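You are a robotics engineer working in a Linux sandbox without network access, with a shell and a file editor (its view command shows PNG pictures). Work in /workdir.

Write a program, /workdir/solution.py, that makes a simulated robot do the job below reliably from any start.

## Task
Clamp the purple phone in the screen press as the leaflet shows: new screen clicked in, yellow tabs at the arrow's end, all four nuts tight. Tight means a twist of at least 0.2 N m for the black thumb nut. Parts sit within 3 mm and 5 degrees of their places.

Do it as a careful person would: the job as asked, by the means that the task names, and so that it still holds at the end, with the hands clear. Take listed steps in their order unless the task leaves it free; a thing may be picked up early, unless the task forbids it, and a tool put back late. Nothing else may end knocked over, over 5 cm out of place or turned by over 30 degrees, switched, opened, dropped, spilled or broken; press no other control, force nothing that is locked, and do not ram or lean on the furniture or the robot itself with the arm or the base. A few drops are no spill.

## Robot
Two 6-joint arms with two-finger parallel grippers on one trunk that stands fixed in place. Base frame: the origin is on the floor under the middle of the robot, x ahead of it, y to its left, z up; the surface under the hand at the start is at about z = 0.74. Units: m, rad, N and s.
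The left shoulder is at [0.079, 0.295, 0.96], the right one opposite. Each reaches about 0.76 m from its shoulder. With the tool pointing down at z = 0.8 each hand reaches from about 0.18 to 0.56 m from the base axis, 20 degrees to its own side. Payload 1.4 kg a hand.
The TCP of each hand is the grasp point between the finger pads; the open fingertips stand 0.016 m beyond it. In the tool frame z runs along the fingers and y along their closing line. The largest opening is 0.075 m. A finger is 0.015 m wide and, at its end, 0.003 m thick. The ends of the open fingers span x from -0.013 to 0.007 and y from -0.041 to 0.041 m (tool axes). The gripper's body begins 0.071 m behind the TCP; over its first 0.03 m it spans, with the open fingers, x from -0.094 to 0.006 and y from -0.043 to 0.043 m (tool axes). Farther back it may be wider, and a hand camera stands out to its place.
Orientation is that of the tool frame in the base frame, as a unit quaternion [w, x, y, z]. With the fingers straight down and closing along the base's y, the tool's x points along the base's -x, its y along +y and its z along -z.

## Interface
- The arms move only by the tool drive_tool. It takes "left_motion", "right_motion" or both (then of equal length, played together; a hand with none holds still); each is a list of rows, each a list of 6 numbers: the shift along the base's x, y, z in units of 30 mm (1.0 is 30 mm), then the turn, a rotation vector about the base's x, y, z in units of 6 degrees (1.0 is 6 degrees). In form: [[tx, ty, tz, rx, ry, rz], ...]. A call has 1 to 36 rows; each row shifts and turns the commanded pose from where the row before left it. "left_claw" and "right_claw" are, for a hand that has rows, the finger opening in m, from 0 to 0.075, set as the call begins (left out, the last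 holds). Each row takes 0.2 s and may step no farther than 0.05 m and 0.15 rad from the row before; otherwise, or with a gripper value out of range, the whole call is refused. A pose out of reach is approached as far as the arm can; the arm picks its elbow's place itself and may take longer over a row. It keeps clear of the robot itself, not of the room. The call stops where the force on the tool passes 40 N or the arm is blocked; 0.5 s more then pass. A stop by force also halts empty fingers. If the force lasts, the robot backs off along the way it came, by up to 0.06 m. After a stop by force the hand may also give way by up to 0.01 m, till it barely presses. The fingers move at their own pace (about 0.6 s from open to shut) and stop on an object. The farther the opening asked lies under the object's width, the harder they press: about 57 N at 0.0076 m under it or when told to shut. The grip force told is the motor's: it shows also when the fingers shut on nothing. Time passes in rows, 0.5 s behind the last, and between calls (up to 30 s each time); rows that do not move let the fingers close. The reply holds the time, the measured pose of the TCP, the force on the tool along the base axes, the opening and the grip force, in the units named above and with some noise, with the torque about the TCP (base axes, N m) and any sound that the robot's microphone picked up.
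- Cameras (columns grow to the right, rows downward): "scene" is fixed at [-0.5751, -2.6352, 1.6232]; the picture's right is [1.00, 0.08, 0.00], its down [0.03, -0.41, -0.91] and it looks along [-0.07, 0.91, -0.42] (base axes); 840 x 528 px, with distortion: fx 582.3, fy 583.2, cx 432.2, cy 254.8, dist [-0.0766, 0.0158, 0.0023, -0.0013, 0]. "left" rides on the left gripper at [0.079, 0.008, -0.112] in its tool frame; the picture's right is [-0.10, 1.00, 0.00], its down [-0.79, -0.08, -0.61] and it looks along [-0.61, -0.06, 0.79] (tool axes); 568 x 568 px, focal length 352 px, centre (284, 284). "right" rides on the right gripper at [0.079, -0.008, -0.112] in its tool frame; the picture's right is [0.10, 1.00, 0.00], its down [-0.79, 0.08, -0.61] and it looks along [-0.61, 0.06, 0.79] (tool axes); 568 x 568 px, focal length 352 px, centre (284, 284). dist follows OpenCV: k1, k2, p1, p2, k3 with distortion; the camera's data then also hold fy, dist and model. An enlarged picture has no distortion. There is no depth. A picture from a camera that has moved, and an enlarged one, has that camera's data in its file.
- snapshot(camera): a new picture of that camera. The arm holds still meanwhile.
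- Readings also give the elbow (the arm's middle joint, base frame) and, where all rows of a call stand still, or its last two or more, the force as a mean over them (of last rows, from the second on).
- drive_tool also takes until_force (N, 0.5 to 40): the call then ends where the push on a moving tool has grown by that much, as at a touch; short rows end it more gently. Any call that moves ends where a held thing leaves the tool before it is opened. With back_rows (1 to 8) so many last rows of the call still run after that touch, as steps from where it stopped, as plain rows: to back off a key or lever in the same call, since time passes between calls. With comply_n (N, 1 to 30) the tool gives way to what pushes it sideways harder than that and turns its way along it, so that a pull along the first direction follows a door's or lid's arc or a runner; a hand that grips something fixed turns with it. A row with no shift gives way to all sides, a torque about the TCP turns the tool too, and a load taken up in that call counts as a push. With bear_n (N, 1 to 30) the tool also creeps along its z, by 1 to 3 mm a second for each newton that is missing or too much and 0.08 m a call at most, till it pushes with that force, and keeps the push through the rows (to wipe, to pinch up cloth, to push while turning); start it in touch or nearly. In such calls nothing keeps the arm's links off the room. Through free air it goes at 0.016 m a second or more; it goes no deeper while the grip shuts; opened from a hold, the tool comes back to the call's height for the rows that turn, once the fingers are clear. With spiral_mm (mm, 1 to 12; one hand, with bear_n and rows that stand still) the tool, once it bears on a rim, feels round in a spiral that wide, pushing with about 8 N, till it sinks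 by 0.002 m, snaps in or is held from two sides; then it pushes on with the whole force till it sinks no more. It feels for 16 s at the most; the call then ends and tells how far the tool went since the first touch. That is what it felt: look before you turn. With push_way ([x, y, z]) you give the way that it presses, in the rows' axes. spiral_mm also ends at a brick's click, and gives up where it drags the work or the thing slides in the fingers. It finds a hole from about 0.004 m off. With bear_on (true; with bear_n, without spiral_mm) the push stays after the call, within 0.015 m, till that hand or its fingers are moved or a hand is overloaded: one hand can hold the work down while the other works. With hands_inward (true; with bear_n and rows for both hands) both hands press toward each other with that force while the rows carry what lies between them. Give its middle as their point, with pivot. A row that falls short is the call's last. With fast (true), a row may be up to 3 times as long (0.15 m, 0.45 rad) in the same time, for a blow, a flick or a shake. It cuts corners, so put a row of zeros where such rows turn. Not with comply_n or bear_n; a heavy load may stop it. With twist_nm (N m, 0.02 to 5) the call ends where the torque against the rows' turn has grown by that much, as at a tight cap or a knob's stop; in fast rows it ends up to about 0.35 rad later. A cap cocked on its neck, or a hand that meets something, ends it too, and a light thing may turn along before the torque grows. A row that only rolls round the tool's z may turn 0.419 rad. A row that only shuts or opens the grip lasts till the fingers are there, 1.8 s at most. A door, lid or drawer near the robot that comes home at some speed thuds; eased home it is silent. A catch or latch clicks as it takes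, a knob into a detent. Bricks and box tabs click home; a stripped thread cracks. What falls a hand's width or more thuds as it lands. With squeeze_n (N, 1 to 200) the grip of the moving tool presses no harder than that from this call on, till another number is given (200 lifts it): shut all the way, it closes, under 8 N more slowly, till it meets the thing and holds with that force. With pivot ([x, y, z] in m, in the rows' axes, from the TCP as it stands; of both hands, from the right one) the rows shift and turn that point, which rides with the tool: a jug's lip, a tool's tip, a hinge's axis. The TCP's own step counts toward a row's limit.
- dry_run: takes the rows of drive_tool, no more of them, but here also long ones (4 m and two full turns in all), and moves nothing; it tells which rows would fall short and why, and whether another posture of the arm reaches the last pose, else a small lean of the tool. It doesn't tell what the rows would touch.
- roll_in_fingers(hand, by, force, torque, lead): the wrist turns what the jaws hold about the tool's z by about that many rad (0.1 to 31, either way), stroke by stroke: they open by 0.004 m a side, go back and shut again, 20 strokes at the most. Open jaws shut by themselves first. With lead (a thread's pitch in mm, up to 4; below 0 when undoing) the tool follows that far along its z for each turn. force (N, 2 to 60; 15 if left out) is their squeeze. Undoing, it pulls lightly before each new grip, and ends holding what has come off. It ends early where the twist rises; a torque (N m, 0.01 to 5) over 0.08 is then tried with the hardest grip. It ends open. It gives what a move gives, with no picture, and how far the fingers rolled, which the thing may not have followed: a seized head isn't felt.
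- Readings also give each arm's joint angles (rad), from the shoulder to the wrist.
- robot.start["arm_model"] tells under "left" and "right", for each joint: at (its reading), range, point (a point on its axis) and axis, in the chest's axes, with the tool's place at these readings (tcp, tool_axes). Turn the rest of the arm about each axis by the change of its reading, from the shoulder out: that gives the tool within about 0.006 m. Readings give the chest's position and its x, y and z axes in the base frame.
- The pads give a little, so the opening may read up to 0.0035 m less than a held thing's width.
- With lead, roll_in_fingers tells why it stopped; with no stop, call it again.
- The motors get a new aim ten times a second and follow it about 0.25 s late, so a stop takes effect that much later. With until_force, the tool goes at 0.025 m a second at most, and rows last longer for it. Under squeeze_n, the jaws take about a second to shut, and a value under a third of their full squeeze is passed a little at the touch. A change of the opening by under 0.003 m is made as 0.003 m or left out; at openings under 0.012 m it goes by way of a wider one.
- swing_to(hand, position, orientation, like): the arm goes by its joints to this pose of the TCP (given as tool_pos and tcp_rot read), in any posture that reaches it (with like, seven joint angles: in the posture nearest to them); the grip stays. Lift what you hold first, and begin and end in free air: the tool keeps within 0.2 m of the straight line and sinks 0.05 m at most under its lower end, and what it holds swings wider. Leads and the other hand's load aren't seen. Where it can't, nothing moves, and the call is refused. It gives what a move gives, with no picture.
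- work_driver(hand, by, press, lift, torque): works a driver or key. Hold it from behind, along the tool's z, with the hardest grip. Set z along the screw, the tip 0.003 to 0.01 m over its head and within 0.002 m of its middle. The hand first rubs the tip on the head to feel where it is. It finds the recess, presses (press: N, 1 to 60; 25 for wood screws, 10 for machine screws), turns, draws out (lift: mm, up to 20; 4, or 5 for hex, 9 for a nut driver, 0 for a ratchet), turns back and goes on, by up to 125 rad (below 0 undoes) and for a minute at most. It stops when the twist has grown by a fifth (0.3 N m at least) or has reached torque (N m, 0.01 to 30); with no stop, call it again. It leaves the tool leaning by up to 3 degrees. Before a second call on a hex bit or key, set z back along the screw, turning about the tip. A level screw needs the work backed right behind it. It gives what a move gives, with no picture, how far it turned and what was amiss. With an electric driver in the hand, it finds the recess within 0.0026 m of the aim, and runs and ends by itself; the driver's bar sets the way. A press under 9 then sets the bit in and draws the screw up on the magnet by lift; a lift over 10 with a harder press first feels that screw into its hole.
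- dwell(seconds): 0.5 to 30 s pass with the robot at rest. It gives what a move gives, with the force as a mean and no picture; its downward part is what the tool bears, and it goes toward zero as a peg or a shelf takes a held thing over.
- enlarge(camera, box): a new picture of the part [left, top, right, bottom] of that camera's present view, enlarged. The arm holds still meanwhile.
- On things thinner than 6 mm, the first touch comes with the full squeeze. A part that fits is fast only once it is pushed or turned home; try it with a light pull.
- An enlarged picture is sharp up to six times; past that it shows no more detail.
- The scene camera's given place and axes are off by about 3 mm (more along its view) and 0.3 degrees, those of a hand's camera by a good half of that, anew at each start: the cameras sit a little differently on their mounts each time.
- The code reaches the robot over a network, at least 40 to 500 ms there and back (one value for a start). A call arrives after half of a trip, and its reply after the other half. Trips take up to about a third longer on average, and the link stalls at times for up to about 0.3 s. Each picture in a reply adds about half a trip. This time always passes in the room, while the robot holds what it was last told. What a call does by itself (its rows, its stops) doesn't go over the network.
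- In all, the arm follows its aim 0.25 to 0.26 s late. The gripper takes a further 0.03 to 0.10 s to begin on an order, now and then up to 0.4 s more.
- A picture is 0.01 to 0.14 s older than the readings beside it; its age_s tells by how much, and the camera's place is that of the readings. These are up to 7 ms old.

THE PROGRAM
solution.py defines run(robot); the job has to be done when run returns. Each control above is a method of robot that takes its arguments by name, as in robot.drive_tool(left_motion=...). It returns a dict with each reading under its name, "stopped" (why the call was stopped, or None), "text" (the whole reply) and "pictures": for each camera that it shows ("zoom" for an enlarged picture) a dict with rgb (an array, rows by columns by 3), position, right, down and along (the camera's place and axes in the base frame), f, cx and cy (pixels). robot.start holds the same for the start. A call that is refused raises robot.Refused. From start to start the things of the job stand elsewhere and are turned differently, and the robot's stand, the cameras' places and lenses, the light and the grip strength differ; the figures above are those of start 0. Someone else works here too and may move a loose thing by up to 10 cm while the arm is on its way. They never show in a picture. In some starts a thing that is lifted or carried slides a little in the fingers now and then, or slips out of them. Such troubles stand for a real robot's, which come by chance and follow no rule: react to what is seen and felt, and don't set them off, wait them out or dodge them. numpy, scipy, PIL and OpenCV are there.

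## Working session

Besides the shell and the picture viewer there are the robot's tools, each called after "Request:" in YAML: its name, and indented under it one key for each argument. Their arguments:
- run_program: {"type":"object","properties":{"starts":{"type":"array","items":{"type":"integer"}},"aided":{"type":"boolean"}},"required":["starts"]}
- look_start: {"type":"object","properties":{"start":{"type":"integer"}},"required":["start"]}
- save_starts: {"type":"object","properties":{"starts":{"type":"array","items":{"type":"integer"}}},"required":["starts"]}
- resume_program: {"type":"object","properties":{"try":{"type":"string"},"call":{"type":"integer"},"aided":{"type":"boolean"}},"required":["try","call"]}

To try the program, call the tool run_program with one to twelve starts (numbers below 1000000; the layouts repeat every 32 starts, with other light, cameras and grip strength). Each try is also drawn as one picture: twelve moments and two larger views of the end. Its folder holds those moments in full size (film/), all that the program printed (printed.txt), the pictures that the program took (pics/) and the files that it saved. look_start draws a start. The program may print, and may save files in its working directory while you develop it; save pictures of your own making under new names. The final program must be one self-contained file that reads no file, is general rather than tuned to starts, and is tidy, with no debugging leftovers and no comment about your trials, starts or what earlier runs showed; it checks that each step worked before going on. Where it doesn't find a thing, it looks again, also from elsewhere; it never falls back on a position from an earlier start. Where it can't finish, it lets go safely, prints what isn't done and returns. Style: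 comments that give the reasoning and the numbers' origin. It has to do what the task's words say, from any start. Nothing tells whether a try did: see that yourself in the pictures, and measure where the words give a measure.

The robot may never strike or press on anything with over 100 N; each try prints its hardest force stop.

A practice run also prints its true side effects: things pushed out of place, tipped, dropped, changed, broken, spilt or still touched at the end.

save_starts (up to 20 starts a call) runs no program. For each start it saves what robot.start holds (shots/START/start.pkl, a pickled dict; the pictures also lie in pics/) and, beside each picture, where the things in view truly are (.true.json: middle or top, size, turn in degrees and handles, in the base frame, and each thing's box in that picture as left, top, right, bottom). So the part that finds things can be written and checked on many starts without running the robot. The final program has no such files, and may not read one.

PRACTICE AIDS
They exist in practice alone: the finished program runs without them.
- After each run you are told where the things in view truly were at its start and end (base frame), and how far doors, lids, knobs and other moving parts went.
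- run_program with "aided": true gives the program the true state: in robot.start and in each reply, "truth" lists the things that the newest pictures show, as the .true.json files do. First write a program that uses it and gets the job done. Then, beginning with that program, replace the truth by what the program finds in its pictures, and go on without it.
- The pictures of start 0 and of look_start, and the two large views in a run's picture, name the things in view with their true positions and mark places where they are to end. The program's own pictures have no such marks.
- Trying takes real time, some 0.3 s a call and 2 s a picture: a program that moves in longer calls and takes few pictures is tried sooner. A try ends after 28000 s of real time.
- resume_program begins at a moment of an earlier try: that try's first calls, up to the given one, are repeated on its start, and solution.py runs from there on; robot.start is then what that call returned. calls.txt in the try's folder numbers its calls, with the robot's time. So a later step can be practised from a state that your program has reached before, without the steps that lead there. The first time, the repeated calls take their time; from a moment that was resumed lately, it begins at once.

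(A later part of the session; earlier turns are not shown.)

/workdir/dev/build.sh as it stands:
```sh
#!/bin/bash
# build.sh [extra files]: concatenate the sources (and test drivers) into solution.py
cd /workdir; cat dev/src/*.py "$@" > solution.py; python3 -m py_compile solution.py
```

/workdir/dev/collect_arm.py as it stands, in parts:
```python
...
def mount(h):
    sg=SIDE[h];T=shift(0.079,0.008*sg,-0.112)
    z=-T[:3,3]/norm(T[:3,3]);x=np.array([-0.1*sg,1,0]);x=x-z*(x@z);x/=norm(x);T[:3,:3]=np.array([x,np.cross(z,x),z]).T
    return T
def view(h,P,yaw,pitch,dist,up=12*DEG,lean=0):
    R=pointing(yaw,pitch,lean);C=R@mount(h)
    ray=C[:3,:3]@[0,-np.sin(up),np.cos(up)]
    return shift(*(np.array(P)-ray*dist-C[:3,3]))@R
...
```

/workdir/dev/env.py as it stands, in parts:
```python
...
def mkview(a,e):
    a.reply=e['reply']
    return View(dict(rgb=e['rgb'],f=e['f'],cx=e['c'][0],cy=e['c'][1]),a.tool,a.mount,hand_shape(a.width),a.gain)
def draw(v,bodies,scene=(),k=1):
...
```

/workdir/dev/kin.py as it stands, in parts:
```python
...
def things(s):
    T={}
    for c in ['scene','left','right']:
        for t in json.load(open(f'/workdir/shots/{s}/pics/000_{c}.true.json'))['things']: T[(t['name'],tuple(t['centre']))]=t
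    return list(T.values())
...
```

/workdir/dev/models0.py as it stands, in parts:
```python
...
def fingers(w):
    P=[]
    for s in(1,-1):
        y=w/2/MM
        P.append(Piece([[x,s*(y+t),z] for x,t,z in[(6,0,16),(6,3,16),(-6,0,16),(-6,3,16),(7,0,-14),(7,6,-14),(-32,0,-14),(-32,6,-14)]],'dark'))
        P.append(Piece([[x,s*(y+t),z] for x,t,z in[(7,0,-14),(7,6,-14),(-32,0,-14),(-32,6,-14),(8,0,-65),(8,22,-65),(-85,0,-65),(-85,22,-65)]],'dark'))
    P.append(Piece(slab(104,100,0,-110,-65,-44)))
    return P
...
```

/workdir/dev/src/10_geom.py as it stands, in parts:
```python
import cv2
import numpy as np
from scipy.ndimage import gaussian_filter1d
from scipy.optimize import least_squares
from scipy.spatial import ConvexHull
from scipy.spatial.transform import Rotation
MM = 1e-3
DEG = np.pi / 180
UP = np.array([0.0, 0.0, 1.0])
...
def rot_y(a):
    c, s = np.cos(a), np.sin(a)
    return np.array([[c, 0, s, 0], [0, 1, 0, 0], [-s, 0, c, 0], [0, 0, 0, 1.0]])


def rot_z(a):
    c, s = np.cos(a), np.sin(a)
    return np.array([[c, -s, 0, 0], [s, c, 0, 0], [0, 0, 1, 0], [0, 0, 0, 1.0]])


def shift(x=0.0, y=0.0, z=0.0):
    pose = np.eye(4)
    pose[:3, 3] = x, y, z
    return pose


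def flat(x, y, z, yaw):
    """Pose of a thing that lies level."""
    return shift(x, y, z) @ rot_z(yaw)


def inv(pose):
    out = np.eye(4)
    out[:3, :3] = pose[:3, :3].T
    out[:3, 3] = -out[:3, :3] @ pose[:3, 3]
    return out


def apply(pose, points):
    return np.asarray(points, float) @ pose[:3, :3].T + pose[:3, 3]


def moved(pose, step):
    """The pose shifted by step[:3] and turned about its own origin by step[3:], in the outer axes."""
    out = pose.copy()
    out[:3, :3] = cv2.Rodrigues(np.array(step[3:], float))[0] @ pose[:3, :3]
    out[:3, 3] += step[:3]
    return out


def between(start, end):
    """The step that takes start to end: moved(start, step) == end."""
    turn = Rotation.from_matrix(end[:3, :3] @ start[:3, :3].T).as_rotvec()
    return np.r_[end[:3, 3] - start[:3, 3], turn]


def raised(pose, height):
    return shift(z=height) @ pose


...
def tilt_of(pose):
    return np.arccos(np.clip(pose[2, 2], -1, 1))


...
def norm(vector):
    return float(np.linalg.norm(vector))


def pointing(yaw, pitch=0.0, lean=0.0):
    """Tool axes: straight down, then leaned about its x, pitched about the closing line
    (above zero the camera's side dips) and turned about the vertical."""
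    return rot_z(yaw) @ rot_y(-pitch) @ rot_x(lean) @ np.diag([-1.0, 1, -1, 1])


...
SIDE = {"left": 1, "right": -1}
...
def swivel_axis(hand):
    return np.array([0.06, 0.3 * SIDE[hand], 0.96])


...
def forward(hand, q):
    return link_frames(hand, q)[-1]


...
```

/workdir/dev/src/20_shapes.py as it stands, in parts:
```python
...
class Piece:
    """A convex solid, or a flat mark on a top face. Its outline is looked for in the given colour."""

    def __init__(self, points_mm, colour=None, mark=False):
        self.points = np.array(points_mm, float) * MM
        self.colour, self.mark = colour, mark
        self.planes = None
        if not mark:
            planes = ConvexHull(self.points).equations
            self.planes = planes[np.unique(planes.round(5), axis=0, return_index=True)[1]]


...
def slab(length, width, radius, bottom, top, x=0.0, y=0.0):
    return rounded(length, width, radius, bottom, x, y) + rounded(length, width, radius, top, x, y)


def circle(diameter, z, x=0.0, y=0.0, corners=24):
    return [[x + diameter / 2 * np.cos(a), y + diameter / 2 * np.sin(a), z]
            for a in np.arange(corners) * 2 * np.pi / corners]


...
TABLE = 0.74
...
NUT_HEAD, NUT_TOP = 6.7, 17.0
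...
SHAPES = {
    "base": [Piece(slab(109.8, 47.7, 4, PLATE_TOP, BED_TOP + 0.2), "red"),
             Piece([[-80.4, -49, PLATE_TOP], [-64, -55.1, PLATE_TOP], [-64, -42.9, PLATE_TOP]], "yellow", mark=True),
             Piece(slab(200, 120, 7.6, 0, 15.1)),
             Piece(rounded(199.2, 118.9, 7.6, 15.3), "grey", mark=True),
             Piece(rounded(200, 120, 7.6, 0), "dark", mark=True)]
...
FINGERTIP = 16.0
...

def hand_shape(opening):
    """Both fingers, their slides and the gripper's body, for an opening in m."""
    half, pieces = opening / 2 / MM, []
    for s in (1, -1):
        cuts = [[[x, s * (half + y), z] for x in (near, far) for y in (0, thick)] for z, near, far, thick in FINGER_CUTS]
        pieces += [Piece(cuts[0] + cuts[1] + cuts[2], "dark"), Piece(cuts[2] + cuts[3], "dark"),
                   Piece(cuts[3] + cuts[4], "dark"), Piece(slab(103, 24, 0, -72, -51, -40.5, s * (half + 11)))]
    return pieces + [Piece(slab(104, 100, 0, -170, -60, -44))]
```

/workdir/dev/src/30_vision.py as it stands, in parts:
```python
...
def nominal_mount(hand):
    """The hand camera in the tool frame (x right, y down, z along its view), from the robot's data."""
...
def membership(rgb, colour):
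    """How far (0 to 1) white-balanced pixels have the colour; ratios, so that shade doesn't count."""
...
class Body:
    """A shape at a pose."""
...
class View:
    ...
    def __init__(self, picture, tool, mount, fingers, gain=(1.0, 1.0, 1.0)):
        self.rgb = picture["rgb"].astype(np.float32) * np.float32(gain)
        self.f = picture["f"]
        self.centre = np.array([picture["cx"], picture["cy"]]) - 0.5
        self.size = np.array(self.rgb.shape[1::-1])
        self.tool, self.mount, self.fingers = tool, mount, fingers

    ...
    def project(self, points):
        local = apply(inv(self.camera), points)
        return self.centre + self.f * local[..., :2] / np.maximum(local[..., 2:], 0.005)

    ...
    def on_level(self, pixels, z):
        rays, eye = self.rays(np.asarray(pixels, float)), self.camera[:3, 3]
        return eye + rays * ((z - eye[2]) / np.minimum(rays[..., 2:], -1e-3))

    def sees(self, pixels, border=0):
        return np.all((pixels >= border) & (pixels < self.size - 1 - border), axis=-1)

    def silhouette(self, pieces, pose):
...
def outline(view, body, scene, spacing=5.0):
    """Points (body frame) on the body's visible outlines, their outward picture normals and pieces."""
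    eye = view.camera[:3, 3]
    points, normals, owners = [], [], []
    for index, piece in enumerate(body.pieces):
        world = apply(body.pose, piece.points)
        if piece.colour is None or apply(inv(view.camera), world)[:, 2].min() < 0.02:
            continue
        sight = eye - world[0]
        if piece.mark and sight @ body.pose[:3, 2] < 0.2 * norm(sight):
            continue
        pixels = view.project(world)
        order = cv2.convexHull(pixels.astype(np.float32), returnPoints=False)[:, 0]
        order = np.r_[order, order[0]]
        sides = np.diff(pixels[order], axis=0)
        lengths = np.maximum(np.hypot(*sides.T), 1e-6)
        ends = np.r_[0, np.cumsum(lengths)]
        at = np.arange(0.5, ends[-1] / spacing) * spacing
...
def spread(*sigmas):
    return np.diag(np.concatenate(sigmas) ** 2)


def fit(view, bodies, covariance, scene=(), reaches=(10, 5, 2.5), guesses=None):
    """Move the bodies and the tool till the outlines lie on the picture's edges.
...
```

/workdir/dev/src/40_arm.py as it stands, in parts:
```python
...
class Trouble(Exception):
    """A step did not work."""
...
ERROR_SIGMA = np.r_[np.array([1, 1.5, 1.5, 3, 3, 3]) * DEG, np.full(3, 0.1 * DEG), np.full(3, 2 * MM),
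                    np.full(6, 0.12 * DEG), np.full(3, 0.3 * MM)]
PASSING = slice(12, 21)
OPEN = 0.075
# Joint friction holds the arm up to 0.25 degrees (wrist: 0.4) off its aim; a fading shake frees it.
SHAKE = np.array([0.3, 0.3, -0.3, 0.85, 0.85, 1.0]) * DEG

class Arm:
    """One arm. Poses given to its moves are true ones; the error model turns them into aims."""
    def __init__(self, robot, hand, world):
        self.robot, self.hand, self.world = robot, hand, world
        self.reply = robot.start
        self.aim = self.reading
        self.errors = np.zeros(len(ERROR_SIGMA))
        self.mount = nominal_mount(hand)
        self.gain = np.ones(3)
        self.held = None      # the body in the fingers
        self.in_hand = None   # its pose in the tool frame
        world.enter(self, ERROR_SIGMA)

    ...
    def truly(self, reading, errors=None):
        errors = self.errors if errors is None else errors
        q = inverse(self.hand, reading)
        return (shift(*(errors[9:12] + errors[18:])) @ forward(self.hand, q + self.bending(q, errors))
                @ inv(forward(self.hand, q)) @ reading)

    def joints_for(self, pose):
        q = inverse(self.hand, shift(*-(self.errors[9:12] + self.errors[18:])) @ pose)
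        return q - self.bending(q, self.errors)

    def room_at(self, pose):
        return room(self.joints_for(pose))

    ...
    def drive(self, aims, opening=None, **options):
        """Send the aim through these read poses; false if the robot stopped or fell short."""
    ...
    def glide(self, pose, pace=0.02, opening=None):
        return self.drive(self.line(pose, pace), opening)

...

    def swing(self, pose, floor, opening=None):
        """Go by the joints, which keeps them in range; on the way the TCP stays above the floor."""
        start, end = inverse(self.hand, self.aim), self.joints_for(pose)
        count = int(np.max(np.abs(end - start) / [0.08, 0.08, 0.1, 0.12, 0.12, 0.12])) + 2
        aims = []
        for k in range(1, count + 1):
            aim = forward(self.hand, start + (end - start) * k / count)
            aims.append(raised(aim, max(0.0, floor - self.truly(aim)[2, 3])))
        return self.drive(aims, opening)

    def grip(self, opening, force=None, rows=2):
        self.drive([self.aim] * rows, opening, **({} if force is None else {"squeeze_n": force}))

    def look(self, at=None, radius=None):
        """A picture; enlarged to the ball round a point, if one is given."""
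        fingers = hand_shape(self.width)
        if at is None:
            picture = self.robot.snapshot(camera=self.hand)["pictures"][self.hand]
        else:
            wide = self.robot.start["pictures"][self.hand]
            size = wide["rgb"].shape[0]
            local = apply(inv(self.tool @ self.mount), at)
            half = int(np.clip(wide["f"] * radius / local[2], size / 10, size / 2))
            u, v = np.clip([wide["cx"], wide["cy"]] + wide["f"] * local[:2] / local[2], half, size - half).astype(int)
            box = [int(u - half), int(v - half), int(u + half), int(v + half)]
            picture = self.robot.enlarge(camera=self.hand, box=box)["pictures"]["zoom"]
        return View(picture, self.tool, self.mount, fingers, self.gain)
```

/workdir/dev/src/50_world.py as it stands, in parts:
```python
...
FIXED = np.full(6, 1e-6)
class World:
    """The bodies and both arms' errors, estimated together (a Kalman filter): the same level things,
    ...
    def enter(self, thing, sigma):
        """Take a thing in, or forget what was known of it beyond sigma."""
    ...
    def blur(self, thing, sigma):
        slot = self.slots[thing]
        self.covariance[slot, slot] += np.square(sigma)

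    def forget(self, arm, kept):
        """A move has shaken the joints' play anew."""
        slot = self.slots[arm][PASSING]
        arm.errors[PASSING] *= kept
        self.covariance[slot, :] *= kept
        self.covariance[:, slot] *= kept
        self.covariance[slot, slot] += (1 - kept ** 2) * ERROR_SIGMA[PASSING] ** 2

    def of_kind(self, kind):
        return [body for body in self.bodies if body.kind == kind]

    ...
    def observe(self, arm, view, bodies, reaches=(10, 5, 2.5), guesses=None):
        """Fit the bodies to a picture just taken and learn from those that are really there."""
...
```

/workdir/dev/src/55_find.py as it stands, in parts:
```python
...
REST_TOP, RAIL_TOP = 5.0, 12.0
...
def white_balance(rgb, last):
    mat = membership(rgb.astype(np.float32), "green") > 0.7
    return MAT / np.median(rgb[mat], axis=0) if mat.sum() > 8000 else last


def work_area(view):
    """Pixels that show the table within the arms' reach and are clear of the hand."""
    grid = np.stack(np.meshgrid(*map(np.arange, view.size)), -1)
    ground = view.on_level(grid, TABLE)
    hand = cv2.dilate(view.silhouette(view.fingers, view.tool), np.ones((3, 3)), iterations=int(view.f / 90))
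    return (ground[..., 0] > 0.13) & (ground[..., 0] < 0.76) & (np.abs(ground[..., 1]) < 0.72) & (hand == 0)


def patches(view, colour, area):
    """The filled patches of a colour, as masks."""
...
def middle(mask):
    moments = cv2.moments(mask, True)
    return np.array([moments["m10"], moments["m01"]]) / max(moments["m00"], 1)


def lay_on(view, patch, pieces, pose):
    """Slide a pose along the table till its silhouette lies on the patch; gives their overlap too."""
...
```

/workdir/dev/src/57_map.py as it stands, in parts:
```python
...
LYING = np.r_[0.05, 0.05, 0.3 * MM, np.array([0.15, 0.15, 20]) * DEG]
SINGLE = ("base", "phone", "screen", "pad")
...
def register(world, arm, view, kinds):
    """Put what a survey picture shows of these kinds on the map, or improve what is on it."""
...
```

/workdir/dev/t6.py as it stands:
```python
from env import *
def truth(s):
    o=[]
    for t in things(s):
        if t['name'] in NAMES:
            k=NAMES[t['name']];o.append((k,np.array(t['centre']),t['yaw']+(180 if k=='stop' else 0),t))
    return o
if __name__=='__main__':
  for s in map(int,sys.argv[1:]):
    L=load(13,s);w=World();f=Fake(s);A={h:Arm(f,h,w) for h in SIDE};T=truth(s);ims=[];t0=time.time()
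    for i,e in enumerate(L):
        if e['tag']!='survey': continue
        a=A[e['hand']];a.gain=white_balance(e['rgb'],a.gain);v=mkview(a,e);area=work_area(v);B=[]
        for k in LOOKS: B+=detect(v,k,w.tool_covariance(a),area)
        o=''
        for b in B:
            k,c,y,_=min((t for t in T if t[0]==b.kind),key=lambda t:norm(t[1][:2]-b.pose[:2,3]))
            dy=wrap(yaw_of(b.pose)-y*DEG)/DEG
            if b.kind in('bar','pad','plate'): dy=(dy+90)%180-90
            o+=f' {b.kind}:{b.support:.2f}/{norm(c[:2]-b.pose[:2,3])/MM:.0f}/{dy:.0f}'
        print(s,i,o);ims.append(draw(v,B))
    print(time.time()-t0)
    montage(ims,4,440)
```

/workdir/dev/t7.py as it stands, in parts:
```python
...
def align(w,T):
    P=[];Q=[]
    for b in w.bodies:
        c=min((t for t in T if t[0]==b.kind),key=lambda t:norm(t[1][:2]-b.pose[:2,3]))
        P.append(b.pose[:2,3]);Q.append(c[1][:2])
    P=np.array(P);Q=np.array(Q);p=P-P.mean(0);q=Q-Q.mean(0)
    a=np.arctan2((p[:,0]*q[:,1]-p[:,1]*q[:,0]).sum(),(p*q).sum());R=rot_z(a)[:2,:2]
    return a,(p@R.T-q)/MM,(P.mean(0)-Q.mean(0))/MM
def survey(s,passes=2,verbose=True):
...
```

```bash
cd /workdir/dev; python3 -c "
from t6 import *
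for s in range(32):
    T=things(s);g=lambda n:[t for t in T if t['name']==n]
    b=g('screen press base')[0];l=g('leaflet');r=g('clamp rest')[0];p=g('pressure plate')[0]
    R=rot_z(-r['yaw']*DEG)[:2,:2]
    loc=lambda t:(R@(np.array(t['centre'][:2])-r['centre'][:2])/MM).round().astype(int)
    print(s,b['centre'][:2],b['yaw'],'leaf',(l[0]['centre'][:2],l[0]['yaw']) if l else '','rest',r['centre'][:2],r['yaw'],loc(p))
for s in (2,4,5,6):
    T=things(s);r=[t for t in T if t['name']=='clamp rest'][0];R=rot_z(-r['yaw']*DEG)[:2,:2]
    print([( (R@(np.array(t['centre'][:2])-r['centre'][:2])/MM).round(),t['tilt'],t['foot_top_z']) for t in T if 'nut' in t['name'] and t['tilt']>3],r['size'])
" | cut -c1-170
```

```text
0 [0.524, 0.173] -76.0 leaf ([0.753, 0.231], -89.0) rest [0.469, -0.103] -96.0 [ 0 89]Traceback (most recent call last):
  File "<string>", line 5, in <module>
    b=g('screen press base')[0];l=g('leaflet');r=g('clamp rest')[0];p=g('pressure plate')[0]
                                                 ~~~~~~~~~~~~~~~^^^
IndexError: list index out of range
```

```bash
cd /workdir/dev; python3 -c "
from t6 import *
for s in range(32):
    T=things(s);g=lambda n:[t for t in T if t['name']==n]
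    b=g('screen press base')[0];l=g('leaflet');r=g('clamp rest');p=g('pressure plate')[0]
    print(s,b['centre'][:2],b['yaw'],'leaf',(l[0]['centre'][:2],l[0]['yaw']) if l else '','plate',p['centre'][:2],p['yaw'],[(t['tilt'],t['foot_top_z']) for t in T if 'nut' in t['name'] and t['tilt']>3])
" | cut -c1-170
```

```text
0 [0.524, 0.173] -76.0 leaf ([0.753, 0.231], -89.0) plate [0.558, -0.112] -96.0 []
1 [0.581, 0.248] 103.0 leaf  plate [0.567, -0.085] -105.0 []
2 [0.49, 0.186] 114.0 leaf  plate [0.538, -0.13] -104.0 [(48, [0.733, 0.769])]
3 [0.486, 0.173] -78.0 leaf  plate [0.567, -0.116] -89.0 [(90, [0.734, 0.771])]
4 [0.495, 0.116] -91.0 leaf  plate [0.543, -0.178] -98.0 [(48, [0.733, 0.769])]
5 [0.499, 0.199] -161.0 leaf  plate [0.56, -0.103] -93.0 [(29, [0.735, 0.767])]
6 [0.452, 0.194] 89.0 leaf ([0.729, 0.197], -90.0) plate [0.54, -0.107] -99.0 [(28, [0.736, 0.766])]
7 [0.563, 0.097] -77.0 leaf  plate [0.593, -0.18] -90.0 []
8 [0.412, 0.246] -167.0 leaf  plate [0.509, 0.008] -89.0 [(90, [0.737, 0.768])]
9 [0.417, 0.177] -94.0 leaf  plate [0.494, -0.09] -94.0 []
10 [0.445, 0.276] -23.0 leaf ([0.7, 0.295], -91.0) plate [0.505, 0.027] -92.0 []
11 [0.533, 0.212] 88.0 leaf  plate [0.558, -0.105] -89.0 []
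12 [0.496, 0.136] -62.0 leaf  plate [0.563, -0.155] -89.0 []
13 [0.555, 0.175] -110.0 leaf  plate [0.596, -0.127] -92.0 [(90, [0.734, 0.771])]
14 [0.469, 0.28] 169.0 leaf  plate [0.555, 0.068] -88.0 []
15 [0.46, 0.249] -66.0 leaf ([0.698, 0.226], -91.0) plate [0.491, -0.032] -92.0 []
16 [0.517, 0.073] -110.0 leaf  plate [0.565, -0.193] -89.0 [(90, [0.737, 0.768])]
17 [0.508, 0.186] 82.0 leaf  plate [0.555, -0.064] -94.0 [(90, [0.737, 0.768])]
18 [0.468, 0.029] 14.0 leaf  plate [0.543, -0.18] -90.0 [(90, [0.734, 0.771])]
19 [0.549, 0.299] -96.0 leaf  plate [0.597, 0.008] -91.0 []
20 [0.453, 0.15] 102.0 leaf ([0.689, 0.046], -92.0) plate [0.491, -0.165] -98.0 []
21 [0.556, 0.233] 107.0 leaf  plate [0.648, -0.044] -88.0 []
22 [0.537, 0.238] 87.0 leaf  plate [0.561, -0.039] -86.0 []
23 [0.544, 0.088] -8.0 leaf  plate [0.596, -0.238] -95.0 [(90, [0.737, 0.768])]
24 [0.511, 0.168] -56.0 leaf ([0.743, 0.262], -90.0) plate [0.543, -0.08] -90.0 []
25 [0.563, 0.297] 78.0 leaf  plate [0.602, 0.028] -88.0 []
26 [0.555, 0.104] -98.0 leaf  plate [0.643, -0.13] -90.0 []
27 [0.518, 0.204] -87.0 leaf ([0.749, 0.227], -100.0) plate [0.557, -0.071] -90.0 []
28 [0.571, 0.141] -88.0 leaf  plate [0.571, -0.146] -82.0 []
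29 [0.563, 0.185] -3.0 leaf  plate [0.661, -0.025] -94.0 []
30 [0.6, 0.057] -4.0 leaf  plate [0.658, -0.21] -95.0 []
31 [0.504, 0.241] -94.0 leaf ([0.771, 0.232], -82.0) plate [0.543, -0.03] -90.0 []
```

```bash
cd /workdir/dev; python3 - <<'EOF'
p='src/10_geom.py';s=open(p).read()
s=s.replace("import cv2\n","from functools import lru_cache\nfrom itertools import product\n\nimport cv2\n").replace("from scipy.optimize import least_squares\n","")
open(p,'w').write(s)
p='src/20_shapes.py';s=open(p).read()
s=s.replace('''"""A convex solid, or a flat mark on a top face. Its outline is looked for in the given colour."""''','''"""A convex solid, or a flat mark on a top (1) or bottom (-1) face. Its outline is looked for
    in the given colour."""''').replace("colour=None, mark=False","colour=None, mark=0").replace("mark=True","mark=1")
s=s.replace('''Piece(circle(6.6, NUT_TOP), "dark", mark=1)],''','''Piece(circle(6.6, NUT_TOP), "dark", mark=1), Piece(circle(6.6, 0), "dark", mark=-1)],
    "leaflet": [Piece([[x, y, z] for y in (-300, 300) for x, z in [(0, 0), (200, 0), (180, 265)]])],''')
s=s.replace('''def hand_shape(opening):
    """Both fingers, their slides and the gripper's body, for an opening in m."""''','''@lru_cache(maxsize=None)
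def hand_shape(opening):
    """Both fingers, their slides, the gripper's body and the camera, for an opening in m."""''')
s=s.replace("return pieces + [Piece(slab(104, 100, 0, -170, -60, -44))]","return pieces + [Piece(slab(104, 100, 0, -170, -60, -44)), CAMERA_CASE]")
s=s.replace("\n\n@lru_cache","\n# A 45 mm case behind the lens, square to the camera's view.\nCAMERA_CASE = Piece([[x, y, z] for y in (-32, 32) for x, z in [(59, -125), (97, -96), (119, -124), (81, -153)]])\n\n\n@lru_cache")
s+='''

def solids(pieces, pose):
    """The convex pieces as they stand: corners, planes and the box round them."""
    back, out = inv(pose), []
    for piece in pieces:
        if not piece.mark:
            corners = apply(pose, piece.points)
            out.append((corners, piece.planes @ back, corners.min(0), corners.max(0)))
    return out


def gap(first, second, enough):
    """A lower bound for the distance between two lists of solids, followed up to enough."""
    least = enough
    if not first or not second:
        return least
    lows, highs = np.array([solid[2] for solid in second]), np.array([solid[3] for solid in second])
    for corners, planes, low, high in first:
        for k in np.flatnonzero(np.maximum(lows - high, low - highs).max(1) < least):
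            others, other_planes = second[k][:2]
            least = min(least, max((others @ planes[:, :3].T + planes[:, 3]).min(0).max(),
                                   (corners @ other_planes[:, :3].T + other_planes[:, 3]).min(0).max()))
    return least
'''
open(p,'w').write(s)
p='src/30_vision.py';s=open(p).read()
s=s.replace("if piece.mark and sight @ body.pose[:3, 2] < 0.2 * norm(sight):","if piece.mark and piece.mark * sight @ body.pose[:3, 2] < 0.2 * norm(sight):")
s=s.replace("self.tool, self.mount, self.fingers = tool, mount, fingers","self.tool, self.mount, self.fingers = tool, mount, fingers[:-1]")
open(p,'w').write(s)
p='src/40_arm.py';s=open(p).read()
s=s.replace("fingers = hand_shape(self.width)\n","fingers = hand_shape(round(self.width + (PAD_GIVE if self.held else 0), 4))\n")
s=s.replace('''["pictures"][self.hand]
        else:''','''["pictures"][self.hand]
            self.gain = white_balance(picture["rgb"], self.gain)
        else:''')
s=s.replace("OPEN = 0.075\n","OPEN = 0.075\nPAD_GIVE = 1.0 * MM   # a held thing is about this much wider than the opening reads\n")
open(p,'w').write(s)
EOF
sed -i 's/hand_shape(a.width)/hand_shape(round(a.width,4))/' env.py
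cat >> src/55_find.py <<'EOF'


def dark_spots(view):
    """Dark patches of a nut's size, with their places."""
    for patch in patches(view, "dark", work_area(view)):
        rim = view.on_level(cv2.findContours(patch, cv2.RETR_EXTERNAL, cv2.CHAIN_APPROX_SIMPLE)[0][0][:, 0], TABLE + 0.013)
        sides = cv2.minAreaRect((rim[:, :2] / MM).astype(np.float32))[1]
        if min(sides) > 15 and 23 < max(sides) < 42:
            yield view.on_level(middle(patch), TABLE + 0.013), patch


def nut_poses(ground):
    """The ways a nut can lie: upright, upside down, on its rim, and leaning on collar and rim or on an edge."""
    ways = [(0, 0), (180, 0)] + list(product((25, 45, 68, 90), range(0, 360, 20)))
    for tilt, heading in ways:
        pose = rot_z(heading * DEG) @ rot_y(tilt * DEG)
        low = min(apply(pose, piece.points)[:, 2].min() for piece in SHAPES["nut"])
        yield raised(pose, ground - low)


def fit_nut(view, patch, scene):
    """The nut that explains a dark patch best; upright unless another way fits clearly better."""
    around = cv2.dilate(patch, np.ones((3, 3)), iterations=int(view.f / 60)) > patch
    on_mat = membership(view.rgb[around], "green").mean() > 0.3
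    ground = TABLE + (0 if on_mat else REST_TOP * MM)
    laid = [lay_on(view, patch, SHAPES["nut"][:2], pose) for pose in nut_poses(ground)]
    tool, fitted = view.tool, []
    for index, (_, pose) in enumerate(laid[:2] + sorted(laid[2:], key=lambda item: -item[0])[:4]):
        nut = Body("nut", pose)
        sigma = np.array([5, 5, 1.0 if index < 2 else 2.5]) * MM, np.array([1, 1, 0.1] if index < 2 else [12, 12, 12]) * DEG
        fit(view, [nut], spread(*sigma, FIXED), scene, np.array([5, 3, 2]) * view.f / 500)
        view.tool = tool
        if index >= 2 and tilt_of(nut.pose) < 12 * DEG:
            continue
        fitted.append((nut.merit + (0.08 if index == 0 else 0), nut))
    return max(fitted, key=lambda item: item[0])[1]
EOF
cat > t9.py <<'EOF'
from t7 import *
for s in map(int,sys.argv[1:]):
    w,A,L=survey(s,verbose=False);T=truth(s);an,E,off=align(w,T);S=[]
    for i in (0,1,2,3,8,7,6,9):
        e=L[i];a=A[e['hand']];a.gain=white_balance(e['rgb'],a.gain);w.forget(a,0);v=mkview(a,e);seen=[]
        for p,patch in dark_spots(v):
            if any(norm(p-q)<.01 for q in seen): continue
            seen.append(p)
            for c in S:
                if norm(c[0]-p)<0.018: c.append(p);break
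            else: S.append([p])
    print(s,[(len(c),int(min(norm(np.mean(c,0)[:2]-off*MM-t[1][:2]) for t in T if t[0]=='nut')/MM),)+((np.mean(c,0)[:2].round(2).tolist(),) if min(norm(np.mean(c,0)[:2]-off*MM-t[1][:2]) for t in T if t[0]=='nut')>.02 else ()) for c in S],sum(t[0]=='nut' for t in T))
EOF
python3 t9.py 0 1 2 3 5 6 8 13 14 16 29 30
```

```text
0 [(1, 227, [0.59, 0.13]), (4, 7), (4, 4), (3, 7), (1, 392, [0.52, -0.51]), (2, 10)] 4
1 [(1, 320, [0.38, 0.5]), (4, 4), (5, 8), (4, 6), (3, 5), (1, 17)] 4
2 [(3, 6), (4, 6), (3, 3), (1, 264, [0.21, 0.24]), (1, 394, [0.2, 0.37]), (1, 442, [0.53, -0.5]), (2, 7), (1, 462, [0.38, 0.45])] 4
3 [(1, 509, [0.22, 0.56]), (4, 2), (4, 1), (3, 1), (1, 257, [0.54, -0.5]), (3, 1), (1, 377, [0.38, 0.45])] 4
5 [(4, 5), (4, 3), (3, 8), (1, 368, [0.52, -0.52]), (2, 10), (1, 343, [0.38, 0.41])] 4
6 [(4, 1), (3, 1), (2, 1), (3, 1)] 4
8 [(4, 32, [0.36, -0.16]), (2, 33, [0.26, 0.07]), (3, 111, [0.25, -0.08]), (2, 21, [0.23, 0.11])] 3
13 [(5, 2), (5, 3), (3, 4), (1, 383, [0.38, 0.44]), (3, 3), (1, 267, [0.58, 0.26])] 4
14 [(1, 460, [0.22, 0.58]), (1, 289, [0.68, 0.16]), (3, 0), (4, 3), (3, 1), (2, 4), (1, 489, [0.73, -0.54])] 4
16 [(3, 2), (2, 2), (1, 302, [0.53, -0.59]), (2, 3), (1, 4)] 4
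29 [(1, 453, [0.46, 0.52]), (5, 2), (6, 1), (6, 2), (4, 4)] 4
30 [(1, 391, [0.47, 0.35]), (6, 4), (6, 5), (1, 431, [0.53, 0.38]), (4, 6), (3, 4)] 4
```

```bash
cd /workdir/dev; cat > src/60_plan.py <<'EOF'


# ---------------------------------------------------------------- choosing grips

# For each kind: the squeeze (N), the fingertips' height over its underside (mm), and the ways across it as
# (turn of the tool, width, x of the middle, farthest offset along it). The phone and the screen overhang
# what they lie on, so the tips may pass a little under them. Foam dents, so the pad is held lightly.
GRIPS = {"stop": (25, 11.0, [(90, 21.4, -4.8, 10), (0, 68.0, -4.8, 0)]),
         "phone": (25, -1.5, [(0, 58.0, 0, 40)]),
         "screen": (15, -1.0, [(0, 54.1, 0, 40)]),
         "pad": (6, 0.5, [(0, 56.0, 0, 40)]),
         "plate": (50, 1.5, [(0, 57.0, 0, 40)]),
         "bar": (30, 1.5, [(0, 20.0, 0, 25)]),
         "nut": (20, 6.0, [(0, 26.0, 0, 0)])}
TIP_HALF_WIDTH = 5.0


class Grasp:
    """A tool pose in a body's frame."""

    def __init__(self, pose, width, cost):
        self.pose, self.width, self.cost = pose, width, cost

    def opening(self, spare):
        return round(min(OPEN, self.width + spare), 4)


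def grasps(body):
    """The ways to hold a body, the plainest first."""
    low, ways = GRIPS[body.kind][1:]
    found = []
    if body.kind == "nut":
        # A leaning nut is held by the level line across its head, the tips 6 mm past the head's middle.
        downhill = np.arctan2(-body.pose[2, 1], -body.pose[2, 0])
        leaning = 10 * DEG < tilt_of(body.pose) < 170 * DEG
        turns = downhill + np.array([0, np.pi]) if leaning else np.arange(0, 360, 15) * DEG
        for turn, pitch in product(turns, range(-180, 180, 5)):
            pose = shift(z=(NUT_HEAD + NUT_TOP) / 2 * MM) @ pointing(turn, pitch * DEG) @ shift(z=(6 - FINGERTIP) * MM)
            slant = np.pi - tilt_of(body.pose @ pose)
            if slant < 50 * DEG:
                found.append(Grasp(pose, 0.026, (abs(pitch) + slant / DEG) / 30))
        return sorted(found, key=lambda grasp: grasp.cost)
    for (turn, width, centre, farthest), flip, pitch, lean in product(ways, (0, 180), range(-20, 41, 10), (0, -4, 4)):
        height = low + TIP_HALF_WIDTH * abs(np.sin(pitch * DEG)) + width / 4 * abs(np.sin(lean * DEG))
        for offset in range(-farthest, farthest + 1, 5):
            pose = (shift(centre * MM) @ rot_z((turn + flip) * DEG) @ shift(offset * MM, 0, height * MM)
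                    @ pointing(0, pitch * DEG, lean * DEG) @ shift(z=-FINGERTIP * MM))
            cost = abs(pitch) / 15 + abs(offset) / 20 + abs(lean) + 1.5 * (width > 65)
            found.append(Grasp(pose, width * MM, cost))
    return sorted(found, key=lambda grasp: grasp.cost)


def headroom(arm, pose, lift):
    """Joint room at a pose and on the way straight up from it; the very top may be all but out of reach."""
    return min(arm.room_at(pose), arm.room_at(raised(pose, lift)) + 0.02)


def clearance(pose, opening, obstacles, enough=0.006):
    """Room round the hand. It is lifted by 4 mm, so that what the tips stand just above doesn't count."""
    hand = solids(hand_shape(opening), raised(pose, 0.004))
    return min(gap(hand, obstacles, enough), min(solid[2][2] for solid in hand[6::-1] + hand[-2:]) - TABLE)


def strain(arm, pose, opening, lift, obstacles):
    """What it costs to have the hand at this pose; infinite where it can't be there."""
    joints = headroom(arm, pose, lift)
    if joints < 0.025:
        return np.inf
    space = clearance(pose, opening, obstacles)
    if space < 0.002:
        return np.inf
    return max(0.0, 0.12 - joints) * 15 + max(0.0, 0.005 - space) / MM * 0.6


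class FreeSpace:
    """Where the mat has been seen bare, on a 5 mm grid."""

    XS, YS = np.arange(0.15, 0.6, 0.005), np.arange(-0.35, 0.55, 0.005)

    def __init__(self):
        self.points = np.stack(np.meshgrid(self.XS, self.YS, [TABLE], indexing="ij"), -1)[:, :, 0]
        self.bare = np.zeros(self.points.shape[:2], bool)

    def add(self, view):
        pixels = view.project(self.points)
        shown = view.sees(pixels)
        u, v = np.rint(pixels[shown]).astype(int).T
        self.bare[shown] |= membership(view.rgb[v, u], "green") > 0.5

    def distances(self, bodies):
        """For each cell, how far it is from anything but bare mat."""
        free = cv2.morphologyEx(self.bare.astype(np.uint8), cv2.MORPH_CLOSE, np.ones((2, 2)))
        for body in bodies:
            for corners, *_ in solids(body.pieces, body.pose):
                cells = (corners[:, 1::-1] - [self.YS[0], self.XS[0]]) / 0.005
                cv2.fillConvexPoly(free, cv2.convexHull(np.rint(cells).astype(np.int32)), 0)
        return cv2.distanceTransform(np.pad(free, 1), cv2.DIST_L2, 5)[1:-1, 1:-1] * 0.005

    def spots(self, kind, bodies):
        """Level poses with bare mat round a thing of this kind, the roomiest first."""
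        distances = self.distances(bodies)
        corners = np.vstack([piece.points for piece in SHAPES[kind]])
        rim = corners[ConvexHull(corners[:, :2]).vertices]
        rim = np.vstack([rim + (np.roll(rim, 1, 0) - rim) * part for part in (0, 0.25, 0.5, 0.75)] + [np.zeros(3)])
        found = []
        for x, y, yaw in product(np.arange(0.22, 0.48, 0.015), np.arange(-0.15, 0.36, 0.015), range(0, 360, 15)):
            pose = flat(x, y, TABLE, yaw * DEG)
            cells = np.rint((apply(pose, rim)[:, :2] - [self.XS[0], self.YS[0]]) / 0.005).astype(int)
            cells = np.clip(cells, 0, np.array(distances.shape) - 1)
            space = distances[cells[:, 0], cells[:, 1]].min()
            if space > 0.012:
                found.append((max(0.0, 0.035 - space) * 60, pose))
        return found
EOF
cat > src/70_hands.py <<'EOF'


# ---------------------------------------------------------------- looking, taking and putting down

PARKED = {hand: shift(0.27, 0.43 * side, 0.98) @ pointing(0.4 * side, 0.1) for hand, side in SIDE.items()}
# Survey postures as x, y, yaw and pitch (degrees) of the tool, 0.24 m over the table. The right hand
# begins where it sees the base, which ties its errors to those of the left one.
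SURVEY = {"left": [(0.27, 0.44, 0, 0), (0.42, 0.44, 0, 10), (0.44, 0.28, -25, 15), (0.40, 0.12, 0, 10),
                   (0.25, 0.10, -20, 0), (0.30, 0.26, 25, 0)],
          "right": [(0.36, 0.02, 30, 10), (0.43, -0.08, 5, 18), (0.43, -0.24, 0, 12), (0.26, -0.26, 0, 0),
                    (0.25, -0.04, 15, 0), (0.33, -0.14, 50, 5)]}
COUNTS = {"base": 1, "stop": 2, "phone": 1, "screen": 1, "pad": 1, "plate": 1, "bar": 2, "nut": 4}
# How far a thing may lie from where it was gripped (tool axes), and from where it was let go.
HOLD_SIGMA = np.r_[np.array([2.5, 1.0, 2.0]) * MM, np.array([1.5, 4, 1.5]) * DEG]
LET_GO = np.r_[np.array([2.5, 2.5, 1.0]) * MM, np.array([1, 1, 3]) * DEG]
CREEP = np.r_[np.array([0.3, 0.3, 0.02]) * MM, np.array([0.01, 0.01, 0.15]) * DEG]


class Workshop:
    """Both arms and the map: finds things, and carries them from one pose to another."""

    def __init__(self, robot):
        self.robot, self.world, self.free = robot, World(), FreeSpace()
        self.arms = {hand: Arm(robot, hand, self.world) for hand in SIDE}
        self.parked = set()
        self.sightings = {}

    # -- moving about

    def obstacles(self, without=None):
        """All solids on the map. The leaflet leans back from at least 25 mm behind the farthest thing before it."""
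        bodies = [body for body in self.world.bodies if body is not without]
        out = [solid for body in bodies for solid in solids(body.pieces, body.pose)]
        for base in self.world.of_kind("base"):
            before = [solid[3][0] for body in self.world.bodies for solid in solids(body.pieces, body.pose)
                      if abs(body.pose[1, 3] - base.pose[1, 3]) < 0.3]
            out += solids(SHAPES["leaflet"], shift(max(before) + 0.025, base.pose[1, 3], TABLE))
        return out

    def use(self, hand):
        """Hand the table to one arm; the other waits aside."""
        for other, arm in self.arms.items():
            if other != hand and other not in self.parked:
                self.travel(arm, PARKED[other])
                self.parked.add(other)
        self.parked.discard(hand)
        return self.arms[hand]

    def lifted_clear(self, arm, pose, obstacles, opening):
        """How far a pose has to be raised for the hand and its load to pass 18 mm clear of everything."""
        for height in np.arange(0, 0.2, 0.008):
            moving = solids(hand_shape(opening), raised(pose, height))
            if arm.held:
                moving += solids(arm.held.pieces, raised(pose, height) @ arm.in_hand)
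            if min(solid[2][2] for solid in moving) > TABLE + 0.035 and gap(moving, obstacles, 0.018) >= 0.018:
                break
        return height

    def travel(self, arm, pose, opening=None):
        """Up, across by the joints (which keeps them in range) and down. A load is carried low, so that
        it comes to no harm if it slips."""
        obstacles, start = self.obstacles(arm.held), arm.truly(arm.aim)
        width = round(max(arm.width, opening or 0), 3)
        first, last = arm.joints_for(start), arm.joints_for(pose)
        count = int(max(np.max(np.abs(last - first) / [0.06, 0.06, 0.08, 0.11, 0.11, 0.11]), 2)) + 1
        path = [arm.truly(forward(arm.hand, first + (last - first) * k / count)) for k in range(count + 1)]
        floor = np.array([step[2, 3] + self.lifted_clear(arm, step, obstacles, width) for step in path])
        # The arm lags and cuts corners, so each height also holds for the steps beside it.
        floor = np.max([floor, np.r_[floor[1:], floor[-1]], np.r_[floor[0], floor[:-1]]], axis=0)
        path = [arm.within_reach(raised(step, z - step[2, 3])) for step, z in zip(path, floor)]
        if path[0][2, 3] > start[2, 3] + 0.012:
            arm.require(arm.glide(path[0], 0.015))
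        aims = [forward(arm.hand, arm.joints_for(step)) for step in path[1:]]
        arm.require(arm.drive(aims, opening))
        if norm(between(path[-1], pose)) > 0.002:
            arm.require(arm.glide(pose, 0.012))

    def viewpoint(self, arm, point, distance=0.24, turn=0.0):
        """A pose from which the point shows in the clear part of the picture, above the fingers."""
        heading = np.arctan2(*(point - swivel_axis(arm.hand))[1::-1]) + turn
        eye = arm.mount @ shift(0, -0.3 * distance, 0.95 * distance)
        for pitch in (0, 10, -10, 20, 30, 40):
            pose = shift(*point) @ pointing(heading, pitch * DEG) @ shift(*-eye[:3, 3])
            if arm.room_at(pose) > 0.06:
                return pose
        return None

    def nearer(self, point):
        return self.use(min(SIDE, key=lambda hand: norm(point - swivel_axis(hand))))

    # -- the survey

    def calibrate_mount(self, arm):
        """The fingertips are where the tool frame says, so their picture tells where the camera sits."""
        steps = []
        for opening, radius in ((0.03, 0.035), (OPEN, 0.055)):
            arm.grip(opening, rows=4)
            view = arm.look(apply(arm.tool, [0, 0, 0.005]), radius)
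            fingers = Body("fingers", view.tool, view.fingers)
            fit(view, [fingers], spread(np.full(3, 2 * MM), np.full(3, 0.1 * DEG), FIXED), reaches=(16, 10, 5, 3))
            if fingers.merit > 0:
                steps.append(between(np.eye(4), inv(fingers.pose) @ view.tool))
        if steps:
            arm.mount = moved(np.eye(4), np.mean(steps, axis=0)) @ arm.mount
        return len(steps) == 2

    def survey_pictures(self, jitter=0.0):
        """Pictures of the whole table, each with the arm's reply at the time."""
        shots = []
        for hand, postures in SURVEY.items():
            arm = self.use(hand)
            for x, y, yaw, pitch in postures:
                pose = shift(x + jitter / 20, y, 0.98) @ pointing(yaw * DEG + jitter, pitch * DEG)
                self.travel(arm, arm.within_reach(pose), OPEN)
                view = arm.look()
                shots.append((arm, arm.reply, view))
                if not arm.calibrated and light_behind_fingers(view):
                    arm.calibrated = self.calibrate_mount(arm)
            if not arm.calibrated:
                arm.calibrated = self.calibrate_mount(arm)
        return shots

    def replay(self, shots):
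        """Go through stored pictures as if the arms stood there again."""
        for arm, reply, view in shots:
            present, arm.reply = arm.reply, reply
            self.world.forget(arm, 0.0)
            view.tool, view.mount = arm.tool, arm.mount
            yield arm, view
            arm.reply = present
            self.world.forget(arm, 0.0)

    def map_things(self, shots, kinds):
        """Enter things of these kinds. Where there are too many, those seen most often are kept."""
        for stage in (SINGLE + ("bar", "stop"), ("plate", "nut")):
            for arm, view in self.replay(shots):
                self.free.add(view)
                seen = []
                for group in (SINGLE, ("bar", "stop", "plate")):
                    seen += register(self.world, arm, view, [kind for kind in group if kind in stage and kind in kinds])
                if "nut" in stage and "nut" in kinds:
                    seen += register_nuts(self.world, view)
                for body in seen:
                    self.sightings[body] = self.sightings.get(body, 0) + body.support
        for kind in kinds:
            ranked = sorted(self.world.of_kind(kind), key=lambda body: -self.sightings.get(body, 0))
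            for body in ranked[COUNTS[kind]:]:
                self.world.bodies.remove(body)

    def missing(self):
        return [kind for kind, count in COUNTS.items() if len(self.world.of_kind(kind)) < count]

    def survey(self):
        shots = self.survey_pictures()
        # A first pass takes out the degrees by which the arms are off; the map is made in a second.
        for arm, view in self.replay(shots):
            register(self.world, arm, view, SINGLE)
        self.world.bodies.clear()
        for arm in self.arms.values():
            self.world.enter(arm, ERROR_SIGMA)
        self.map_things(shots, COUNTS)

    def search(self, kinds):
        """Look for missing things again, each time from other places."""
        for jitter in (0.35, -0.35, 0.7):
            if any(kind in self.missing() for kind in kinds):
                self.map_things(self.survey_pictures(jitter), self.missing())
        lost = [kind for kind in kinds if kind in self.missing()]
        if lost:
            raise Trouble("cannot find: " + ", ".join(lost))

    # -- single pictures

    def check_hold(self, arm, view):
        """Measure how the held thing lies in the fingers."""
        body, axes = arm.held, np.kron(np.eye(2), view.tool[:3, :3])
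        covariance = spread(np.zeros(6), FIXED)
        covariance[:6, :6] = axes @ spread(HOLD_SIGMA) @ axes.T
        for widen, reaches in ((1, (8, 4, 2.5)), (9, (30, 16, 8, 4, 2.5))):
            body.pose = view.tool @ arm.in_hand
            fit(view, [body], covariance * widen, self.world.bodies, np.array(reaches) * max(1, view.f / 600))
            if body.merit > 0.1:
                arm.in_hand = inv(view.tool) @ body.pose
                return True
        body.pose = view.tool @ arm.in_hand
        return False

    def glance(self, arm, near=0.25):
        """Take a picture and fit what lies round the hand; gives the picture and what was found."""
        view = arm.look()
        if arm.held and not self.check_hold(arm, view):
            arm.held.support = 0.0
        bodies = [body for body in self.world.bodies if body is not arm.held and body.kind != "nut"
                  and norm((body.pose - view.tool)[:2, 3]) < near]
        for body in bodies:
            self.world.blur(body, CREEP)
        return view, self.world.observe(arm, view, bodies)
EOF
python3 - <<'EOF'
p='src/40_arm.py';s=open(p).read()
i=s.index("    def swing(self");j=s.index("    def grip(self")
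s=s[:i]+'''    def within_reach(self, pose):
        """The pose, leaned outward about the TCP as far as it takes to reach it."""
        outward = pose[:3, 3] - swivel_axis(self.hand)
        axis = np.cross(outward, UP) / norm(outward[:2])
        tried = [moved(pose, np.r_[0, 0, 0, axis * angle * DEG]) for angle in range(0, 30, 2)]
        return next((lean for lean in tried if self.room_at(lean) > 0.02), max(tried, key=self.room_at))

    def require(self, complete):
        """A move through free air may fall short a little, but nothing should stop it."""
        if not complete and self.reply["stopped"]:
            raise Trouble(f"the {self.hand} arm was stopped: {self.reply['stopped']}")

'''+s[j:]
s=s.replace("        self.gain = np.ones(3)\n","        self.calibrated = False\n        self.gain = np.ones(3)\n")
open(p,'w').write(s)
EOF
cat >> src/57_map.py <<'EOF'


def register_nuts(world, view):
    """Put the dark spots that could be nuts on the map; how each one lies is seen later, from close by."""
    seen = []
    for place, patch in dark_spots(view):
        known = [body for body in world.of_kind("nut") if norm(body.pose[:2, 3] - place[:2]) < 0.02]
        nut = known[0] if known else Body("nut", flat(*place[:2], TABLE, 0))
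        others = [solid for body in world.bodies if body.kind != "nut" for solid in solids(body.pieces, body.pose)]
        if nut in seen or gap(solids(nut.pieces, raised(nut.pose, 0.005)), others, 0.001) < -0.006:
            continue
        if not known:
            world.enter(nut, LYING)
        nut.support = fit_nut(view, patch, world.bodies).support
        seen.append(nut)
    return seen


def light_behind_fingers(view):
    """Whether the black fingertips stand out all round."""
    tips = view.silhouette(view.fingers[::4], view.tool)
    hand = cv2.dilate(view.silhouette(view.fingers, view.tool), np.ones((3, 3)), iterations=6)
    behind = cv2.dilate(tips, np.ones((3, 3)), iterations=25) > hand
    return np.mean(view.rgb[behind].mean(-1) < 105) < 0.02
EOF
cat > dbg.py <<'EOF'


# ---- development hooks
import pickle, time, traceback
np.set_printoptions(precision=1, suppress=True, linewidth=200)
LOG = []
VERBOSE = []
def say(*a):
    VERBOSE.append(' '.join(str(x) for x in a))
def six(d): return np.r_[d[:3] / MM, d[3:] / DEG]
_look = Arm.look
def look(self, at=None, radius=None):
    v = _look(self, at, radius)
    import sys
    f = sys._getframe(1)
    LOG.append(dict(tag=f.f_code.co_name + '<' + f.f_back.f_code.co_name, hand=self.hand, t=self.reply['time_s'], call=NCALL[0],
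                    reply={k: x for k, x in self.reply.items() if k not in ('pictures', 'arm_model', 'truth')},
                    png=cv2.imencode('.jpg', np.rint(v.rgb / np.float32(self.gain)).astype(np.uint8), [1, 97, cv2.IMWRITE_JPEG_SAMPLING_FACTOR, 0x111111])[1], gain=self.gain.copy(), f=v.f, c=v.centre + .5, tool=v.tool.copy(), mount=self.mount.copy(),
                    width=self.width, held=self.held and self.world.bodies.index(self.held), bodies=[(b.kind, b.pose.copy()) for b in self.world.bodies]))
    say(f'  [pic {len(LOG) - 1} call {NCALL[0]} t {self.reply["time_s"]:.0f} {LOG[-1]["tag"]}]')
    return v
Arm.look = look
NCALL = [0]
class Spy:
    def __init__(s, r): s.r = r; s.start = r.start; s.Refused = r.Refused
    def __getattr__(s, n):
        def f(**k):
            NCALL[0] += 1
            out = getattr(s.r, n)(**k)
            if out.get('stopped') or 'short by' in out['text'] or out.get('sound') or 'heard' in out['text']:
                say('  call', NCALL[0], n, 'stopped', out.get('stopped'), [l for l in out['text'].split('\n') if 'short' in l or 'sound' in l or 'heard' in l])
            return out
        return f
_drive = Arm.drive
def finish():
    pickle.dump(LOG, open('log.pkl', 'wb'))
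    open('v.txt', 'w').write('\n'.join(VERBOSE) + '\n')
_glance = Workshop.glance
def glance(self, arm, *a, **k):
    t = arm.tool; h = arm.in_hand
    view, found = _glance(self, arm, *a, **k)
    LOG[-1].update(tool=view.tool.copy(), bodies=[(b.kind, b.pose.copy()) for b in self.world.bodies])
    say('   tool', six(between(t, arm.tool)), ' '.join(f'{b.kind}:{b.support:.2f}' for b in found),
        *(('held', f'{arm.held.support:.2f}', six(between(h, arm.in_hand))) if arm.held else ()))
    return view, found
Workshop.glance = glance
EOF
cat > d1.py <<'EOF'
def run(robot):
    w=Workshop(Spy(robot))
    try:
        t=time.process_time();w.survey();print('cpu',time.process_time()-t,'t',w.arms['right'].reply['time_s'],w.missing())
        pickle.dump([(b.kind,b.pose,w.sightings.get(b)) for b in w.world.bodies],open('map.pkl','wb'))
        print({h:(six(between(nominal_mount(h),a.mount))[:3].tolist(),a.calibrated) for h,a in w.arms.items()} if 0 else '')
    except Exception: traceback.print_exc()
    finish()
EOF
./build.sh dev/dbg.py dev/d1.py
```

```text
(no output)
```

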